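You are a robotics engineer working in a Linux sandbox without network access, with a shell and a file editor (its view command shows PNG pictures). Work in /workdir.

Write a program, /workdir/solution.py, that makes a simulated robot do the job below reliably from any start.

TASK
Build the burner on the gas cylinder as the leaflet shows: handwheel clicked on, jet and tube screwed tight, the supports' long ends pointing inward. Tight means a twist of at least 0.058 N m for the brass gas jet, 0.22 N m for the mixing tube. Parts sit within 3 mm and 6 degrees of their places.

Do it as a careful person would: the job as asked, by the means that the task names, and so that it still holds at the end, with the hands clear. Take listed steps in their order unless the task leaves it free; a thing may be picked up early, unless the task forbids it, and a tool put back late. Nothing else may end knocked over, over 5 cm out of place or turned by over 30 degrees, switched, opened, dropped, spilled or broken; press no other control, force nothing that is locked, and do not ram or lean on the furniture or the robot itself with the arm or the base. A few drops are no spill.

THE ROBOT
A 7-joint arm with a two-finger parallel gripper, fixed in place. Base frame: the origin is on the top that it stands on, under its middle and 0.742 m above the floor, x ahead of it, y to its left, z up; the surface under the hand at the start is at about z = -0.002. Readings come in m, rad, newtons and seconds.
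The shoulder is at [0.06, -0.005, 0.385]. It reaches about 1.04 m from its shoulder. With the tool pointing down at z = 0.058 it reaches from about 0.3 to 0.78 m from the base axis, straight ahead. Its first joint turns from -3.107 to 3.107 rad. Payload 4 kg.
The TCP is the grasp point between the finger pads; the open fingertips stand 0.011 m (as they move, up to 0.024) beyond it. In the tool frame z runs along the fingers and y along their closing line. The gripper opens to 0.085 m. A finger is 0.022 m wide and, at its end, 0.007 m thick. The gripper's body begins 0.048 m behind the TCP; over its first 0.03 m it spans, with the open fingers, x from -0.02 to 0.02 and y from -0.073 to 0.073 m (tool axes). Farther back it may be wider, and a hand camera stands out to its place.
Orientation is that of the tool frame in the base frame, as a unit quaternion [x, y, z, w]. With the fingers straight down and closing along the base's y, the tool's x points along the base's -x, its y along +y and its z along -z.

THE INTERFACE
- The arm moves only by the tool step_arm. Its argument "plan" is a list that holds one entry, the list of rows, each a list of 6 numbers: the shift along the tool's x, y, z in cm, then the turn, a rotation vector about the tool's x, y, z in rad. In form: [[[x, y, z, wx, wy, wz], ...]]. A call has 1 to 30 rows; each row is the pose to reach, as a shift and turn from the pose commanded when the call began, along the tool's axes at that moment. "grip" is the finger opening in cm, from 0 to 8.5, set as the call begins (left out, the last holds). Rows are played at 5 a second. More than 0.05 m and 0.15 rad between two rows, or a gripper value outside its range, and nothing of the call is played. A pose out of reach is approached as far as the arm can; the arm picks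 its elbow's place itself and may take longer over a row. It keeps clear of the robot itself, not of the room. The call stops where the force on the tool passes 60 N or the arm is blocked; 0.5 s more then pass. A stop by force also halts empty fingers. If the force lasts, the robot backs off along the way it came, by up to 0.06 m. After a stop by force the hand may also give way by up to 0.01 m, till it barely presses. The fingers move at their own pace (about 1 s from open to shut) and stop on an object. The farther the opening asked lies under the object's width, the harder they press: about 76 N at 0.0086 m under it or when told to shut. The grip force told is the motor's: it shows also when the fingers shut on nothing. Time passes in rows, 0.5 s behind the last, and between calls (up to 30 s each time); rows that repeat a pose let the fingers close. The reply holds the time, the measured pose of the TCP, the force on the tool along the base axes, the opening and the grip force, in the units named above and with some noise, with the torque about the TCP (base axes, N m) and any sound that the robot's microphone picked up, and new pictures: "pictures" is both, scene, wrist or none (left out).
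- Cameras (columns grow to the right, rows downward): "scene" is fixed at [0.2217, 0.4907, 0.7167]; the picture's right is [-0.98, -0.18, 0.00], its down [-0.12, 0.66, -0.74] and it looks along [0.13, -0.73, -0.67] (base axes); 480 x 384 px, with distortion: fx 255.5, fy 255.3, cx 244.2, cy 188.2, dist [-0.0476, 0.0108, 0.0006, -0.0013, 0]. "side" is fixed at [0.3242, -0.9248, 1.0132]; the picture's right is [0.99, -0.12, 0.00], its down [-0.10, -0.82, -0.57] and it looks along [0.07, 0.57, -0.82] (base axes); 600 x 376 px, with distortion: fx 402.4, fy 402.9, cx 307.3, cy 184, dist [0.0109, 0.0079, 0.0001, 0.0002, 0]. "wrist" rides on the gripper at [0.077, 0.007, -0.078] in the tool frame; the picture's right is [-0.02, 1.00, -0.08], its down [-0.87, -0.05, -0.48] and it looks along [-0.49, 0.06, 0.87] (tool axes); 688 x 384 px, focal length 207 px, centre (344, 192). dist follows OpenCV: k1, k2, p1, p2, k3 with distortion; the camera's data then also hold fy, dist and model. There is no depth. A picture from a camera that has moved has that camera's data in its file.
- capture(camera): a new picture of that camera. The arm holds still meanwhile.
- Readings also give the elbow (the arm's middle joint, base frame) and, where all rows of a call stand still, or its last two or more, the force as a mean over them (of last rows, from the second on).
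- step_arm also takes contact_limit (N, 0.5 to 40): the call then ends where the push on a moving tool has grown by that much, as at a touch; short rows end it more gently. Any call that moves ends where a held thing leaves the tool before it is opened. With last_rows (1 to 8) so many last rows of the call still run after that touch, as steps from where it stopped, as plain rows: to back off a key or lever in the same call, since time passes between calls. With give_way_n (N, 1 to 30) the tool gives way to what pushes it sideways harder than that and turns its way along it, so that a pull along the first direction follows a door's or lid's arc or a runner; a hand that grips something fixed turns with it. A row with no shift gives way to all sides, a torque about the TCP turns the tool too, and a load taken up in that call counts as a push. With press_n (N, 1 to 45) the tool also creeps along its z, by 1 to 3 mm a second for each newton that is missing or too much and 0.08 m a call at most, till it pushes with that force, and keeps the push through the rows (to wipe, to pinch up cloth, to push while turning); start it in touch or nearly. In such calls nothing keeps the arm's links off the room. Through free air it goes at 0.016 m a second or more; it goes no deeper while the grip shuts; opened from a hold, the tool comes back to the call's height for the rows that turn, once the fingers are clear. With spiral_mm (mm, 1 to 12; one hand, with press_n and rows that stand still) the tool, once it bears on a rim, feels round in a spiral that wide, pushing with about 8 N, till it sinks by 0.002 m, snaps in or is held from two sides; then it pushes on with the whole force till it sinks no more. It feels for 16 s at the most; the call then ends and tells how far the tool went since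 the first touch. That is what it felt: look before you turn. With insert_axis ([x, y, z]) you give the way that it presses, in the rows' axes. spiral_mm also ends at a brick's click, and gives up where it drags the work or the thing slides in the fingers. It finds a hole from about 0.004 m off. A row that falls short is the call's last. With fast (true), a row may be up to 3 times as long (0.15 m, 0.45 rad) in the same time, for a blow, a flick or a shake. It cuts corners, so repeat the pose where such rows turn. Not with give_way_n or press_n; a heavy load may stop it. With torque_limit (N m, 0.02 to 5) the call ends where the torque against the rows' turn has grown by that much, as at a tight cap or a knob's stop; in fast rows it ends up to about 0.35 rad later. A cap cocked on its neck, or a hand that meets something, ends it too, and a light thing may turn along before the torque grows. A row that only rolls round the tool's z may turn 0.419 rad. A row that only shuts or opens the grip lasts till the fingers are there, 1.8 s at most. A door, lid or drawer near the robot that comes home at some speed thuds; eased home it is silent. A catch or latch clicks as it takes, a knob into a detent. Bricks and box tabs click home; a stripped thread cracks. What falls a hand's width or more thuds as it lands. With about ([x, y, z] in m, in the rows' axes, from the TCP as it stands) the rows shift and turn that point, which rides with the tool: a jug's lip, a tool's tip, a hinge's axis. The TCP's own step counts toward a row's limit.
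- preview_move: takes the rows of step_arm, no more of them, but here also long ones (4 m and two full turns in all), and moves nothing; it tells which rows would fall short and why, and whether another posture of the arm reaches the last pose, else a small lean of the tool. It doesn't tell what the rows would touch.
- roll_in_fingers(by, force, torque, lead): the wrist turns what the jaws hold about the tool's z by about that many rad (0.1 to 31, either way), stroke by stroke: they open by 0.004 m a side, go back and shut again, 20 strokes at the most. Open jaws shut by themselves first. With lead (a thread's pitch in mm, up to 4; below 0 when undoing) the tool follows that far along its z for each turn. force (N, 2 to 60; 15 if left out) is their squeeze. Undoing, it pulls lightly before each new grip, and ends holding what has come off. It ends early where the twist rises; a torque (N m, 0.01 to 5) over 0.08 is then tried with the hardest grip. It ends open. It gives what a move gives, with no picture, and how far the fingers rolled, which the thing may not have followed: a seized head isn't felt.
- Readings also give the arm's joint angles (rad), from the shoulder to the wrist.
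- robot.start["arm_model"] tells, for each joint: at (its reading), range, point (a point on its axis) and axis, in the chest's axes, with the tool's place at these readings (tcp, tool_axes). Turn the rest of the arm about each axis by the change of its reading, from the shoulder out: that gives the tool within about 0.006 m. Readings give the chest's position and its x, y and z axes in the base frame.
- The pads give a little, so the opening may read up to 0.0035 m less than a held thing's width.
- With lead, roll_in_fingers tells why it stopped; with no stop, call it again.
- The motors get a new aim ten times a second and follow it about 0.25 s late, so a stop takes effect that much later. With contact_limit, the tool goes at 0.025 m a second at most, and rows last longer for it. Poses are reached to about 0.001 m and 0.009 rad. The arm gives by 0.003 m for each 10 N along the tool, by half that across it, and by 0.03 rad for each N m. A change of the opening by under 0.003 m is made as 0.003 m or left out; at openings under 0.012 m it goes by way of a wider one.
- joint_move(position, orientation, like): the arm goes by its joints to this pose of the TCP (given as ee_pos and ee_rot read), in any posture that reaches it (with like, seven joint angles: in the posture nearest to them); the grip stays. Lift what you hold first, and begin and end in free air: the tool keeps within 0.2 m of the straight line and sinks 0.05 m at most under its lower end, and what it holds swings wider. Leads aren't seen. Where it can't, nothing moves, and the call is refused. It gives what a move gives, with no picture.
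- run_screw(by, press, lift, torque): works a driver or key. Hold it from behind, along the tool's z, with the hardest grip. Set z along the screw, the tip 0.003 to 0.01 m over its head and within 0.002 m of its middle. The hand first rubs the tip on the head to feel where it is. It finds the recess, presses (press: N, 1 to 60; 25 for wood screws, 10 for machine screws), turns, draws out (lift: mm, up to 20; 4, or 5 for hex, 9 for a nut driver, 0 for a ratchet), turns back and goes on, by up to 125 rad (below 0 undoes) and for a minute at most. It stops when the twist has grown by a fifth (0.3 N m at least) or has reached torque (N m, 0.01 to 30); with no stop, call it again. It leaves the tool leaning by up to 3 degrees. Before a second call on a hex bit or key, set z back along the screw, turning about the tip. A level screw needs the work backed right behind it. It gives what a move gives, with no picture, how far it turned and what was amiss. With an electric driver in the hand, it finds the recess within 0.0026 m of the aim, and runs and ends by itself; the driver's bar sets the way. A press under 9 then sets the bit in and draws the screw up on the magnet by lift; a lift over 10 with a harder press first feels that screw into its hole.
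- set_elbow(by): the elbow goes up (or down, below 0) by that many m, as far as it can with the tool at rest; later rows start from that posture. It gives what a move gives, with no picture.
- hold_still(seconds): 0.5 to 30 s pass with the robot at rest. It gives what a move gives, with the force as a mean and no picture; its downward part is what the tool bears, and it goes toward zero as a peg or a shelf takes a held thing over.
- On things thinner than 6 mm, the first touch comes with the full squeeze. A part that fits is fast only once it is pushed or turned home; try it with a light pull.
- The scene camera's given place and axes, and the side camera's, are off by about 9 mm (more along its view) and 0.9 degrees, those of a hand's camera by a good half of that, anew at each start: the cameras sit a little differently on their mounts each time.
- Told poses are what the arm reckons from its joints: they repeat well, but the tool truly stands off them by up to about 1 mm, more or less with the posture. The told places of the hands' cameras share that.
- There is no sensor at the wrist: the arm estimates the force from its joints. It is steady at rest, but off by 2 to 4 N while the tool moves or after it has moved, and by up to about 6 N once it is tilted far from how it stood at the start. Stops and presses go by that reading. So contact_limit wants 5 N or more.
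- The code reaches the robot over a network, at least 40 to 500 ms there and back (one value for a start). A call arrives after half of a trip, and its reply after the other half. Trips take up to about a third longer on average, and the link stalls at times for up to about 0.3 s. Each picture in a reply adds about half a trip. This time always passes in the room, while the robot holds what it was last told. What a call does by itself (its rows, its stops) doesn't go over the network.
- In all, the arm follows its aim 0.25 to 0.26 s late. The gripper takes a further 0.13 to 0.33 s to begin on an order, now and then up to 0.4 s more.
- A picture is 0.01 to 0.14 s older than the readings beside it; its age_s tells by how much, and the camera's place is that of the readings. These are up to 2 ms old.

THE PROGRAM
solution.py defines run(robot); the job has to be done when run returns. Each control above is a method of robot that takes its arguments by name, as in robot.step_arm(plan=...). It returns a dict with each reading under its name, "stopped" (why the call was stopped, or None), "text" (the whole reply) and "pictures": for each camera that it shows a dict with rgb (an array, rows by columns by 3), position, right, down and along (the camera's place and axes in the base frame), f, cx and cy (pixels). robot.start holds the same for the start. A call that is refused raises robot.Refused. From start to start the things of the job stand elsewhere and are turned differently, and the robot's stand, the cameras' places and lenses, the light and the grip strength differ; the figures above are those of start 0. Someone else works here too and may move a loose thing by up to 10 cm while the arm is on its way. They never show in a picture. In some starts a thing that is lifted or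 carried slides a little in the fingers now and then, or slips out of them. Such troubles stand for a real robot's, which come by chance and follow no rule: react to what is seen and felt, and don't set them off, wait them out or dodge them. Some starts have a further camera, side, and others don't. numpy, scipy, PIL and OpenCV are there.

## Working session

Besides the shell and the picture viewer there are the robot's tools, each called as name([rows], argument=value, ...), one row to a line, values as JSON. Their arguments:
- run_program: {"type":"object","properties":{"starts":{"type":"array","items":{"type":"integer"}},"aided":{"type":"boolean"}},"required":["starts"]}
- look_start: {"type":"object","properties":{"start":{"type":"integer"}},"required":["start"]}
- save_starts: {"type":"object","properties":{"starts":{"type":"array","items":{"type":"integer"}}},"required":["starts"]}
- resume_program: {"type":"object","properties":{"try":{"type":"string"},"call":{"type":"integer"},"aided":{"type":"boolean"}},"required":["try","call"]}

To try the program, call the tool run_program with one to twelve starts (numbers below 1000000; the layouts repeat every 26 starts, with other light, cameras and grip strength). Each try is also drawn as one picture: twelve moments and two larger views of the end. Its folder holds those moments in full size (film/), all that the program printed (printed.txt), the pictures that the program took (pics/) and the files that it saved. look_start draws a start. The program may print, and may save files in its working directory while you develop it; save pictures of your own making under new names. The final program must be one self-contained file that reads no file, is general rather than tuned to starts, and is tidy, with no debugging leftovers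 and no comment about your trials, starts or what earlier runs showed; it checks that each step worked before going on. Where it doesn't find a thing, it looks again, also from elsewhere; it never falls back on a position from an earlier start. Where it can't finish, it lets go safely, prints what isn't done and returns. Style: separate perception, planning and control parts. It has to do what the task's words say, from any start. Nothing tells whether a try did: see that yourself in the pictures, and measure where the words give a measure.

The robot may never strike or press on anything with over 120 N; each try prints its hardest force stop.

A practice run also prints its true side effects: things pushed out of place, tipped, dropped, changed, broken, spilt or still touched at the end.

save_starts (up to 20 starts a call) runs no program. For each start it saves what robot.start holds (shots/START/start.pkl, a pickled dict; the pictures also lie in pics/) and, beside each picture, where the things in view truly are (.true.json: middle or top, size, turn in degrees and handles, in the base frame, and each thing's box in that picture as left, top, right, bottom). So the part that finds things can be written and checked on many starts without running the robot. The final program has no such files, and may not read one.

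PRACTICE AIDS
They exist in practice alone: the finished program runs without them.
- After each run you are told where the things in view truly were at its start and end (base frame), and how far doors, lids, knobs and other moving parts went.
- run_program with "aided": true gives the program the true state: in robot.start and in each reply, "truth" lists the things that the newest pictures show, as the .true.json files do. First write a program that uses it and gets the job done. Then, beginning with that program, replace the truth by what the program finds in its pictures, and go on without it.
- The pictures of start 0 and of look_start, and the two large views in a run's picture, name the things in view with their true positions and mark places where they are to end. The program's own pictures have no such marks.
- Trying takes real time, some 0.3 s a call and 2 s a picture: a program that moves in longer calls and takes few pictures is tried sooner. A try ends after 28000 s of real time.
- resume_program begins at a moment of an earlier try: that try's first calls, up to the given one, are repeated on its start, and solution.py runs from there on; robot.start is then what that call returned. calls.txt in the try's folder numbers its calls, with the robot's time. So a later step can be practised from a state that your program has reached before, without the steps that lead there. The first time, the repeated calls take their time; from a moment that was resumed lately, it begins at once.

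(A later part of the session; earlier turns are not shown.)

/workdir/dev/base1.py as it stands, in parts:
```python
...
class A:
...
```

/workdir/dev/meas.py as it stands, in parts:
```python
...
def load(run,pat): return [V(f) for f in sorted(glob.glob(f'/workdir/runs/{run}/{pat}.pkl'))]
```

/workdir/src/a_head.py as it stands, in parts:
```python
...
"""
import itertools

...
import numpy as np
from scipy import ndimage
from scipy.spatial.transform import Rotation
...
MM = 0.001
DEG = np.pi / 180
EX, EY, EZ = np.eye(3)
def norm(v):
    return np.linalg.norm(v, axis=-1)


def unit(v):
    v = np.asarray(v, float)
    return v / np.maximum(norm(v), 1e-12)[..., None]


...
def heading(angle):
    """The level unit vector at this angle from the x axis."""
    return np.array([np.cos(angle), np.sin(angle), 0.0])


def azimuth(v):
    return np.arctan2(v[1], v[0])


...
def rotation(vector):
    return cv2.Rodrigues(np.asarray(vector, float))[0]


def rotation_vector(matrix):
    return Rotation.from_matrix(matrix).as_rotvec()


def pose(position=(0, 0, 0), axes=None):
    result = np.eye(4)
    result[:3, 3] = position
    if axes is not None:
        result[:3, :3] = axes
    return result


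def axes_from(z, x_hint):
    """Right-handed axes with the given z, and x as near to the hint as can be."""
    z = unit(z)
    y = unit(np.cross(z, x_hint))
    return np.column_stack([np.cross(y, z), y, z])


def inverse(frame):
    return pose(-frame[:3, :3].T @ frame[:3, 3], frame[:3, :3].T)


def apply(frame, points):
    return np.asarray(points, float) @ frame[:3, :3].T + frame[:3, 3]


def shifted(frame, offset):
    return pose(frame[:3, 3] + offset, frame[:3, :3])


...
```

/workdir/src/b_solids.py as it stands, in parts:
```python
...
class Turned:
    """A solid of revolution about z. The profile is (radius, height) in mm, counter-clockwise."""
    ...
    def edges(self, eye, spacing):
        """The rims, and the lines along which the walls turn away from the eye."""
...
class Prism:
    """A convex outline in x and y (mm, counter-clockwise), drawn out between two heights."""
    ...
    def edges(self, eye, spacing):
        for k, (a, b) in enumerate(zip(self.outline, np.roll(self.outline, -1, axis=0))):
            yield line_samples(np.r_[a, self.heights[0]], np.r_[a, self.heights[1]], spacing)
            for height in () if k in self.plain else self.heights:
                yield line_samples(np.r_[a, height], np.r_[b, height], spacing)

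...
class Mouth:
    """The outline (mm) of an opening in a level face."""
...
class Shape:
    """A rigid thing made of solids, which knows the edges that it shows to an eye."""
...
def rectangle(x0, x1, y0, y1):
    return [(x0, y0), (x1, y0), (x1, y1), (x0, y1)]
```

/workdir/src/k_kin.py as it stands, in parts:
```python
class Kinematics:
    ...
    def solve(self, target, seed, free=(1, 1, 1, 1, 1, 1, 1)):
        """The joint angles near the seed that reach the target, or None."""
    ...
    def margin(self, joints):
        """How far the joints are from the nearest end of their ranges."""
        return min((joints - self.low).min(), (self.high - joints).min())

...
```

View /workdir/dev/v.png

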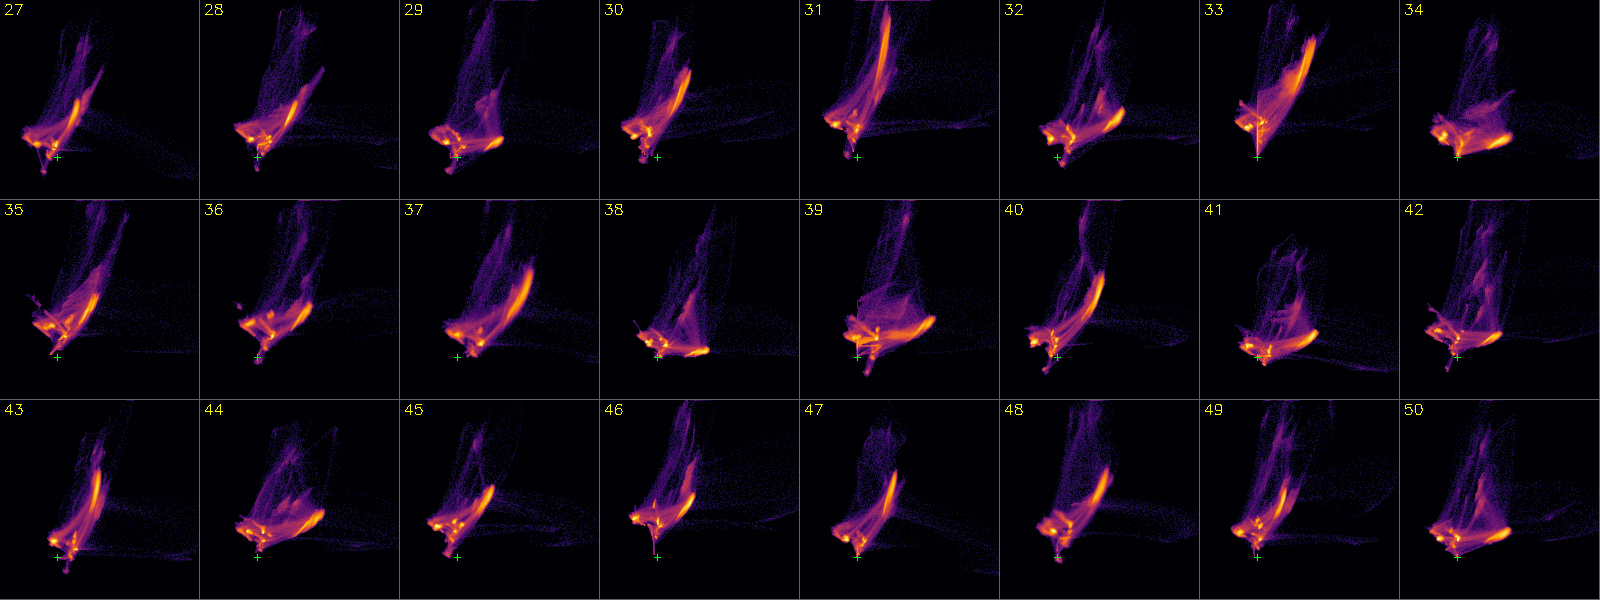

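```bash
cd /workdir; sed -i 's/^from scipy import ndimage/from scipy import ndimage\nfrom scipy.linalg import expm/' src/a_head.py
cat > src/c_things.py <<'E'


# The kit's measures at its nominal size; the actual size is measured on the cylinder.
# The valve's frame sits on top of its flange, with x along the spindle.
FLANGE_HEIGHT = 184.0
BOSS_TOP = 15.3
STUD_TOP = 23.5
SPINDLE_LEVEL = -21.07
SPINDLE_TIP = 110.3
POST_RADIUS = 86.8
POST_TOP = 9.8
POST_ANGLES = (60 * DEG, 180 * DEG, -60 * DEG)
BOARD_TOP = 11.5
SPINDLE = pose(SPINDLE_LEVEL * MM * EZ, axes_from(EX, EZ))
POSTS = [pose(POST_RADIUS * MM * heading(angle), rotation(angle * EZ)) for angle in POST_ANGLES]
UPRIGHT_SHEET = pose(axes=axes_from(-EY, EX))

POST_SOLIDS = [solid for post in POSTS for solid in (
    Prism(rectangle(-10, 10, -6.22, 6.22), -45, POST_TOP, post),
    Mouth(rectangle(-8.2, 8.2, -4.18, 4.18), POST_TOP, post))]
VALVE = Shape(
    Turned([(0, -5.66), (18.48, -5.66), (18.48, 0), (7.55, 0), (7.55, 14), (6.6, BOSS_TOP), (2.95, BOSS_TOP),
            (2.95, 22.5), (2.1, STUD_TOP), (0, STUD_TOP)], smooth=(4, 6, 7)),
    Turned([(0, 16), (5.4, 16), (5.4, 89.3), (3.6, 89.3), (3.6, 108.8), (2.3, SPINDLE_TIP), (0, SPINDLE_TIP)],
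           SPINDLE, smooth=(1, 3, 4)),
    *POST_SOLIDS)
CYLINDER = Shape(
    Turned([(0, -184), (105, -184), (105, -178), (94, -160), (96, -90), (92, -50), (84, -48), (15, -36),
            (15, -6), (0, -6)]),
    *VALVE.solids)
BOARD = Shape(
    Prism(rectangle(-72.6, 72.6, -31.1, 31.1), 0, BOARD_TOP),
    Turned([(0, BOARD_TOP), (7, BOARD_TOP), (7, 25), (0, 25)]),
    Turned([(0, BOARD_TOP), (2.7, BOARD_TOP), (2.7, 18), (0, 18)], pose(-46 * MM * EX)))
SOCKET = Shape(Prism(rectangle(-58, 58, -29, 29), 0, BOARD_TOP), Prism(rectangle(-13, 13, -10, 10), BOARD_TOP, 39))
ROBOT_BASE = Shape(Prism(rectangle(-125, 125, -150, 150), 50, 100), Turned([(0, 0), (115, 0), (115, 50), (0, 50)]))


class Part:
    """A loose part. Its frame sits in the middle of the end that goes on first, with z toward the other end.

    rests lists the ways it lies: how far its z rises from level, and the height of its middle in mm.
    """

    def __init__(self, name, shape, radius, length, cue, rests):
        self.name, self.shape, self.cue, self.rests = name, shape, cue, rests
        self.radius, self.length = radius * MM, length * MM


WHEEL = Part("handwheel", Shape(Turned(
    [(0, 12), (4.2, 12), (4.2, 0), (15.85, 0), (15.85, 13.4), (15.5, 21.8), (13, 24), (0, 24)], smooth=(1, 5))),
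    15.85, 24, "red", [(0, 27.6)])
JET = Part("gas jet", Shape(Turned(
    [(0, 8), (3.3, 8), (3.3, 0), (7.05, 0), (7.05, 9.2), (7.05, 13.1), (2.4, 17), (0, 17)], smooth=(1,))),
    7.05, 17, "brass", [(0, 7.0)])
SHIELD = Part("wind shield", Shape(Turned(
    [(8.2, 0), (22, 0), (62.8, 11.8), (62.8, 25.4), (59.6, 25.4), (59.6, 14.5), (23.2, 3.2), (8.2, 3.2)])),
    62.8, 25.4, "steel", [(90 * DEG, 12.7)])
TUBE = Part("mixing tube", Shape(Turned(
    [(8, 0), (15.2, 0), (15.2, 10), (11.6, 10), (11.6, 52.7), (8, 52.7)])),
    11.6, 52.7, "steel", [(-4 * DEG, 13.7)])
HEAD = Part("burner head", Shape(Turned(
    [(12.2, 0), (17, 0), (17, 12), (28, 13.6), (28, 27.3), (21.45, 27.3), (21.45, 21.4), (6.3, 21.4), (6.3, 15),
     (12.2, 15)])),
    28, 27.3, "brass", [(90 * DEG, 13.65)])
CAP = Part("burner cap", Shape(Turned(
    [(0, 0), (20.5, 0), (20.5, 6), (27.8, 6), (27.8, 14.3), (0, 16.4)])),
    27.8, 16.4, "black", [(90 * DEG, 8.2)])
SUPPORT = Part("pan support", Shape(
    Prism(rectangle(-6.35, 6.35, 0, 93.2), -2.95, 2.95, UPRIGHT_SHEET, plain=(2,)),
    Prism([(-50.2, 106), (-50.2, 101.3), (-33.5, 93.2), (11.8, 93.2), (21.2, 98.8), (21.2, 106)],
          -2.95, 2.95, UPRIGHT_SHEET)),
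    36, 106, "black", [(90 * DEG, 66)])


def fingertip(gap):
    """How far the fingertips stand beyond the TCP at this opening."""
    return np.sqrt(0.05715 ** 2 - (gap / 2 - 0.0045) ** 2) - 0.0328


def pads(gap):
    """The two finger pads, in the tool frame."""
    inner, tip = gap / 2 / MM - 0.2, fingertip(gap) / MM
    return Shape(Prism(rectangle(-10.2, 11, inner, inner + 7), tip - 37, tip),
                 Prism(rectangle(-10.2, 11, -inner - 7, -inner), tip - 37, tip))


def corners(low, high):
    return np.array(list(itertools.product(*zip(low, high))), float)


def finger_hulls(gap):
    """Corner points of convex bodies that cover the fingers and the palm, in the tool frame."""
    inner, tip = gap / 2 / MM, fingertip(gap) / MM
    hulls = [corners((-11, inner, tip - 42), (11, inner + 7, tip)),
             corners((-8, inner, tip - 45), (8, inner + 15, tip - 3)),
             np.vstack([corners((-18, inner, tip - 50), (18, inner + 16, tip - 38)),
                        corners((-20, 4, -75), (20, 22, -65))]),
             np.vstack([corners((-14, inner + 5, tip - 55), (14, inner + 33, tip - 42)),
                        corners((-14, 20, -80), (14, 58 + 0.3 * inner, tip - 78))])]
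    palm = np.vstack([corners((-20, -20, -60), (20, 20, -48)), corners((-32, -38, -78), (32, 38, -68))])
    return [hull * MM * (1, side, 1) for hull in hulls for side in (1, -1)] + [palm * MM]
E
cat > src/d_views.py <<'E'


# ======================================================================================
# Perception
# ======================================================================================

EDGE_CONTRAST = 12.0  # grey levels per pixel at which an edge counts half
EDGE_BINS = 12


def tool_pose(reading):
    return pose(reading["ee_pos"], Rotation.from_quat(reading["ee_rot"]).as_matrix())


def camera_pose(picture):
    axes = np.column_stack([picture["right"], picture["down"], picture["along"]])
    return pose(picture["position"], Rotation.from_matrix(axes).as_matrix())


def sized(frame, scale):
    return frame @ np.diag([scale, scale, scale, 1.0])


def blur(image, sigma):
    return cv2.GaussianBlur(image.astype(np.float32), (0, 0), sigma)


class Camera:
    """Where the wrist camera sits on the hand: as told, and as measured."""

    def __init__(self, reading, picture):
        self.told_mount = inverse(tool_pose(reading)) @ camera_pose(picture)
        self.mount = self.told_mount.copy()


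class View:
    """One picture of the wrist camera."""

    def __init__(self, picture, camera, gap):
        self.camera, self.gap = camera, gap
        self.tool = camera_pose(picture) @ inverse(camera.told_mount)
        self.focal = picture["f"]
        self.centre = np.array([picture["cx"], picture["cy"]]) - 0.5
        self.rgb = np.asarray(picture["rgb"])
        self.size = np.array(self.rgb.shape[1::-1])

    @property
    def pose(self):
        return self.tool @ self.camera.mount

    @property
    def eye(self):
        return self.pose[:3, 3]

    @functools.cached_property
    def vivid(self):
        """The picture with its colours doubled, so that things stand out from grain and shadows."""
        colours = self.rgb.astype(np.float32)
        return 2 * colours - colours.mean(axis=2, keepdims=True)

    @functools.cached_property
    def tones(self):
        """Per pixel, as logarithms: red over green, green over blue, and brightness."""
        red, green, blue = np.log(blur(self.rgb, 0.7) + 8).transpose(2, 0, 1)
        return np.dstack([red - green, green - blue, (red + green + blue) / 3])

    @functools.cached_property
    def edge_maps(self):
        """How much of an edge each pixel shows (0 to 255), for each direction of the edge's normal."""
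        smooth = blur(self.vivid, 0.6)
        gx, gy = (cv2.Sobel(smooth, cv2.CV_32F, *order) / 8 for order in ((1, 0), (0, 1)))
        xx, xy, yy = (gx * gx).sum(axis=2), (gx * gy).sum(axis=2), (gy * gy).sum(axis=2)
        maps = []
        for angle in np.arange(EDGE_BINS) * 2 * np.pi / EDGE_BINS:
            across = np.maximum((xx - yy) * np.cos(angle) + 2 * xy * np.sin(angle), 0)
            maps.append(blur(255 * across ** 2 / (xx + yy + 1e-3) / (xx + yy + EDGE_CONTRAST ** 2), 0.6))
        return np.array(maps).astype(np.uint8)

    @functools.cached_property
    def open_sight(self):
        """The pixels that the hand doesn't cover."""
        return ~self.cover([apply(self.tool, hull) for hull in finger_hulls(self.gap)])

    def cover(self, hulls):
        """The pixels covered by convex bodies, with a small margin."""
        mask = np.zeros(self.size[::-1], np.uint8)
        for hull in hulls:
            ahead = hull[(hull - self.eye) @ self.pose[:3, 2] > 5 * MM]
            if len(ahead) >= 3:
                cv2.fillConvexPoly(mask, cv2.convexHull(np.round(self.project(ahead)).astype(np.int32)), 1)
        return cv2.dilate(mask, np.ones((5, 5), np.uint8)) > 0

    def project(self, points):
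        local = apply(inverse(self.pose), points)
        return local[..., :2] / np.maximum(local[..., 2:], 1e-4) * self.focal + self.centre

    def cells(self, pixels):
        """Row and column indices of the pixels, clamped to the picture."""
        index = np.round(np.clip(pixels, 0, self.size - 1)).astype(int)
        return index[..., 1], index[..., 0]

    def shows(self, pixels):
        return np.all((pixels > 3) & (pixels < self.size - 4), axis=-1) & self.open_sight[self.cells(pixels)]

    def outline(self, shape, frame, spacing=2.5):
        """Points on a shape's visible edges, about so many pixels apart, with their pixels and normals."""
        pixel = norm(self.eye - frame[:3, 3]) / self.focal
        points, directions = shape.edges(apply(np.linalg.inv(frame), self.eye), spacing * pixel)
        points = apply(frame, points)
        pixels = self.project(points)
        along = self.project(points + pixel * directions @ frame[:3, :3].T) - pixels
        broadside = norm(along) > 0.25
        return points[broadside], pixels[broadside], unit(along[broadside, ::-1] * (1, -1))

    def nearest_edges(self, pixels, normals, window):
        """How far along each normal the likeliest edge lies, in pixels, and how clear it is (0 to 1)."""
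        offsets = np.arange(-window - 1, window + 1.01, 0.25)
        across = pixels[:, None] + offsets[:, None] * normals[:, None]
        along = normals[:, None, ::-1] * (1, -1)
        profile = np.mean([cv2.remap(self.vivid, (across + k * along).astype(np.float32), None, cv2.INTER_CUBIC)
                           for k in (-1, 0, 1)], axis=0)
        slope = 4 * norm(ndimage.gaussian_filter1d(profile, 2, axis=1, order=1))
        before, here, after, offsets = slope[:, :-2], slope[:, 1:-1], slope[:, 2:], offsets[1:-1]
        peaks = (here >= before) & (here > after) & (np.abs(offsets) <= window)
        merit = peaks * here / (here + 2 * EDGE_CONTRAST) * np.exp(-(offsets / window) ** 2)
        best = np.arange(len(pixels)), merit.argmax(axis=1)
        before, here, after = before[best], here[best], after[best]
        fine = 0.125 * np.clip((before - after) / (before - 2 * here + after - 1e-6), -1, 1)
        return offsets[best[1]] + fine, peaks[best] * here ** 2 / (here ** 2 + EDGE_CONTRAST ** 2)


def slide(direction, spread):
    """A freedom of a fit: a shift of about that spread."""
    move = np.zeros((4, 4))
    move[:3, 3] = np.asarray(direction) * spread
    return move


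def swing(axis, about, spread):
    """A freedom of a fit: a turn of about that spread."""
    move = np.zeros((4, 4))
    move[:3, :3] = np.cross(np.eye(3), axis) * spread
    move[:3, 3] = -move[:3, :3] @ about
    return move


def swell(about, spread):
    """A freedom of a fit: a change of size by about that share."""
    move = np.zeros((4, 4))
    move[:3] = np.column_stack([np.eye(3), -about]) * spread
    return move


def lattice(*spans):
    """All offsets on a grid; each span is a direction, how far to go both ways, and the step."""
    rows = [np.outer(np.arange(-round(reach / step), round(reach / step) + 1) * step, direction)
            for direction, reach, step in spans]
    return np.array([sum(shifts) for shifts in itertools.product(*rows)])


def scan(shape, frames, offsets, views, own=False):
    """Tries every frame at every offset; gives each frame's best match and its place, best first.

    own says that the shape belongs to the hand, which then doesn't count as covering it.
    """
    results = []
    for frame in frames:
        total, count = np.zeros(len(offsets)), np.zeros(len(offsets))
        for view in views:
            points, _, normals = view.outline(shape, frame, spacing=3.5)
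            bins = np.round(azimuth(normals.T) / np.pi * EDGE_BINS).astype(int) % EDGE_BINS
            pixels = view.project(points + offsets[:, None])
            shown = own | view.shows(pixels)
            total += np.sum(view.edge_maps[(bins, *view.cells(pixels))] * shown, axis=1) / 255
            count += 0.7 * shown.sum(axis=1) + 0.3 * len(points)
        match = total / np.maximum(count, 1)
        results.append((match.max(), shifted(frame, offsets[match.argmax()])))
    return sorted(results, key=lambda result: -result[0])


def edge_equations(shape, frame, view, window, moves, own=False):
    """One row for each edge point: its shift in pixels under each move, its miss, and its weight."""
    points, pixels, normals = view.outline(shape, frame)
    shown = own | view.shows(pixels)
    if not shown.any():
        return np.zeros((0, len(moves) + 2))
    points, pixels, normals = points[shown], pixels[shown], normals[shown]
    shifts = [np.sum((view.project(points + 1e-3 * apply(move, points)) - pixels) * normals, axis=1) / 1e-3
              for move in moves]
    return np.column_stack([*shifts, *view.nearest_edges(pixels, normals, window)])


def robust_step(equations, window, so_far):
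    """How much of each move meets the equations best, stray edges aside; all moves tend to zero."""
    rows = np.vstack(equations)
    shifts, misses, clarity = rows[:, :-2], rows[:, -2], rows[:, -1]
    step = np.zeros(len(so_far))
    for tolerance in window * np.array([2, 1, 0.6, 0.45, 0.45, 0.45]):
        weights = clarity / (1 + ((misses - shifts @ step) / tolerance) ** 2) ** 2
        step = np.linalg.solve(shifts.T @ (shifts * weights[:, None]) + np.eye(len(step)),
                               shifts.T @ (weights * misses) - so_far)
    return step


def fit(shape, frame, views, moves, windows=(3, 2, 1.5, 1.2)):
    """Moves the frame, within the given freedoms, until the shape's edges lie on those in the views."""
    so_far = np.zeros(len(moves))
    for window in windows:
        step = robust_step([edge_equations(shape, frame, view, window, moves) for view in views], window, so_far)
        so_far += step
        frame = expm(np.tensordot(step, moves, 1)) @ frame
    return frame


def agreement(shape, frame, views, own=False):
    """The share of the shape's visible edges that the views bear out."""
    rows = np.vstack([edge_equations(shape, frame, view, 1.5, [], own) for view in views])
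    return np.sum(rows[:, 1] * np.exp(-(rows[:, 0] / 0.8) ** 2)) / (len(rows) + 8)


def calibrate(camera, views, valve=None, windows=(3, 2, 2, 1.5, 1.2, 1.2)):
    """Corrects the camera's mount on the finger pads and, if given, on the valve, whose frame it returns."""
    eye = camera.mount[:3, 3]
    mount_moves = [slide(axis, 5 * MM) for axis in np.eye(3)] + [swing(axis, eye, 0.5 * DEG) for axis in np.eye(3)]
    valve_moves = [] if valve is None else valve_freedoms(valve)
    so_far = np.zeros(6 + len(valve_moves))
    for window in windows:
        equations = []
        for view in views:
            moves = [-view.tool @ move @ inverse(view.tool) for move in mount_moves]
            fixed = [0 * move for move in valve_moves]
            rows = edge_equations(pads(view.gap), view.tool, view, window, moves + fixed, own=True)
            rows[:, -1] /= len(views)
            equations.append(rows)
            if valve is not None:
                equations.append(edge_equations(VALVE, valve, view, window, moves + valve_moves))
        step = robust_step(equations, window, so_far)
        so_far += step
        camera.mount = expm(np.tensordot(step[:6], mount_moves, 1)) @ camera.mount
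        if valve is not None:
            valve = expm(np.tensordot(step[6:], valve_moves, 1)) @ valve
    return valve


def valve_freedoms(valve):
    origin = valve[:3, 3]
    return [slide(axis, 10 * MM) for axis in np.eye(3)] + [swing(EZ, origin, 5 * DEG), swell(origin, 0.03)]


def calibrate_on_pads(camera, views):
    """A first correction of the camera's mount, from where the pads appear."""
    offsets = lattice(*[(axis, 14 * MM, 1 * MM) for axis in camera.mount[:3, :2].T],
                      (camera.mount[:3, 2], 18 * MM, 2 * MM))
    found = []
    for view in views:
        match, frame = scan(pads(view.gap), [view.tool], offsets @ view.tool[:3, :3].T, [view], own=True)[0]
        found.append(apply(inverse(view.tool), frame[:3, 3]))
    camera.mount = shifted(camera.mount, -np.median(found, axis=0))
    calibrate(camera, views)
E
sed -i 's/^import itertools/import functools\nimport itertools/' src/a_head.py
cat > dev/lib.py <<'E'
import glob,pickle,sys,time,os
for _f in sorted(glob.glob('/workdir/src/*.py')): exec(compile(open(_f).read(),_f,'exec'))
np.set_printoptions(precision=3,suppress=True,linewidth=200)
def loadrun(d,pat='*'):
    ws=[pickle.load(open(f,'rb')) for f in sorted(glob.glob(f'{d}/{pat}.pkl'))]
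    T=ws[0]['T']; cam=Camera({'ee_pos':T[:3,3],'ee_rot':Rotation.from_matrix(T[:3,:3]).as_quat()},ws[0])
    tr={}
    for w in ws:
        for t in w.get('truth') or []: tr[(t['name'],round(t['centre'][0],2) if 'support' in t['name'] else 0,round(t['centre'][1],2) if 'support' in t['name'] else 0)]=t
    return cam,[View(w,cam,w['gap']) for w in ws],list(tr.values())
def tile(ims,cols,out='/workdir/dev/v.png'):
    ims=list(ims)
    while len(ims)%cols: ims.append(ims[0]*0)
    cv2.imwrite(out,np.vstack([np.hstack(ims[i:i+cols]) for i in range(0,len(ims),cols)]))
def overlay(v,items,size=(480,400),pad=8,label='',mask=False,whole=False):
    P=[v.outline(s,f,2.0)[1] for s,f in items]; A=np.clip(np.vstack(P),0,v.size)
    lo,hi=(np.zeros(2),v.size) if whole else (A.min(0)-pad,A.max(0)+pad); z=min(size/(hi-lo)); c=(lo+hi)/2
    M=np.array([[z,0,size[0]/2-z*c[0]],[0,z,size[1]/2-z*c[1]]])
    src=v.rgb[:,:,::-1].copy()
    if mask: src[~v.open_sight,0]=120
    im=cv2.warpAffine(src,M,size,flags=cv2.INTER_CUBIC); im=(255*(im/255.)**0.8).astype(np.uint8)
    for pts,col in zip(P,[(255,0,255),(0,255,0),(255,255,0),(0,0,255)]*5):
        for p in np.clip(pts@M[:,:2].T+M[:,2],-9,9999): cv2.circle(im,tuple(np.round(p).astype(int)),1 if z>1.5 else 0,col,-1)
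    cv2.putText(im,label,(3,14),0,0.5,(0,255,255),1); return im
E
cat > dev/t1.py <<'E'
from lib import *
ims=[]
for d in sorted(glob.glob('../runs/00[78]_start*')):
    cam,vs,tr=loadrun(d); t=time.time(); calibrate_on_pads(cam,vs[:4]); D=inverse(cam.told_mount)@cam.mount
    print(d[-2:],D[:3,3].round(4)/MM,(rotation_vector(D[:3,:3])/DEG).round(2),round(np.mean([agreement(pads(v.gap),v.tool,[v],True) for v in vs]),2),'start',vs[0].tool[:3,3].round(2),vs[0].tool[:3,2].round(2),round(time.time()-t,1))
    ims.append(overlay(vs[5],[(pads(vs[5].gap),vs[5].tool)],(460,200),mask=True,pad=40,label=d[-2:]))
tile(ims[:12],4)
E
cd dev; python3 t1.py
```

```text
27 [ 5.8  0.2 -9.3] [ 0.1  -0.3  -0.13] 0.49 start [0.27 0.37 0.43] [-0.  0. -1.] 1.7
28 [ -5.1  -1.6 -13. ] [0.16 0.19 0.14] 0.56 start [ 0.06 -0.37  0.48] [-0.  0. -1.] 1.8
29 [-1.1 -1.6  1.5] [0.01 0.04 0.07] 0.65 start [0.42 0.29 0.43] [ 0.  0. -1.] 1.4
30 [-1.5 -2.7 -8.8] [ 0.1  -0.45 -0.66] 0.51 start [0.5  0.22 0.43] [ 0.  0. -1.] 1.6
31 [-0.1  2.7 -9.5] [ 0.14 -0.28 -0.07] 0.6 start [0.43 0.04 0.43] [-0. -0. -1.] 1.8
32 [ 2.7 -6.5  2.7] [0.32 0.28 0.19] 0.61 start [0.4  0.22 0.48] [ 0. -0. -1.] 1.6
33 [-0.6 -2.2  9.8] [ 0.05  0.13 -0.04] 0.65 start [ 0.19 -0.32  0.47] [-0. -0. -1.] 1.6
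34 [-1.4 -2.2 -6.3] [ 0.14 -0.03  0.07] 0.5 start [ 0.47 -0.1   0.41] [ 0.  0. -1.] 1.4
35 [-2.9 -2.5 -6.3] [ 0.14  0.19 -0.23] 0.58 start [ 0.45 -0.18  0.4 ] [ 0.  0. -1.] 1.6
36 [-2.  -2.7  5.8] [ 0.27  0.13 -0.25] 0.54 start [-0.06 -0.46  0.39] [ 0. -0. -1.] 1.4
37 [1.7 2.6 2.7] [ 0.07 -0.09 -0.03] 0.59 start [ 0.4  -0.23  0.44] [-0.  0. -1.] 1.8
38 [ 2.1 -0.1 -6.4] [0.26 0.32 0.01] 0.58 start [ 0.46 -0.1   0.42] [-0. -0. -1.] 1.5
39 [-2.2 -1.  -0.5] [ 0.12 -0.29 -0.12] 0.62 start [0.45 0.09 0.43] [ 0.  0. -1.] 1.4
40 [ 4.4 -2.   0.4] [ 0.04  0.04 -0.24] 0.55 start [0.45 0.1  0.43] [-0. -0. -1.] 1.6
41 [-1.5 -1.7 -7.8] [ 0.06 -0.07  0.69] 0.61 start [ 0.41 -0.21  0.44] [-0.  0. -1.] 1.4
42 [ 1.2 -2.2 -1.8] [ 0.16 -0.04 -0.22] 0.59 start [-0.06 -0.46  0.4 ] [-0. -0. -1.] 1.7
43 [-2.9 -3.4  0. ] [-0.01  0.1   0.14] 0.52 start [0.44 0.32 0.39] [-0.  0. -1.] 1.5
44 [-3.4 -0.4 -7. ] [0.1  0.03 0.07] 0.53 start [ 0.25 -0.38  0.38] [-0.  0. -1.] 1.3
45 [ 2.2  1.3 -0.7] [0.09 0.19 0.07] 0.58 start [-0.11  0.36  0.46] [-0.  0. -1.] 1.3
46 [ 3.2 -0.9 -2.1] [ 0.28  0.15 -0.01] 0.55 start [ 0.42 -0.18  0.48] [ 0.  0. -1.] 1.7
47 [-0.5 -3.5  4.7] [ 0.14  0.01 -0.04] 0.62 start [ 0.42 -0.18  0.39] [-0. -0. -1.] 1.3
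48 [-5.5  0.7 -0.5] [ 0.18 -0.16 -0.17] 0.57 start [ 0.47 -0.    0.39] [ 0. -0. -1.] 1.2
49 [ 0.2 -8.9 -3.6] [ 0.18 -0.04  0.15] 0.57 start [ 0.39 -0.24  0.44] [-0. -0. -1.] 1.5
50 [-5.3  0.4  1.2] [0.31 0.32 0.51] 0.58 start [ 0.21 -0.31  0.49] [ 0.  0. -1.] 1.5
```

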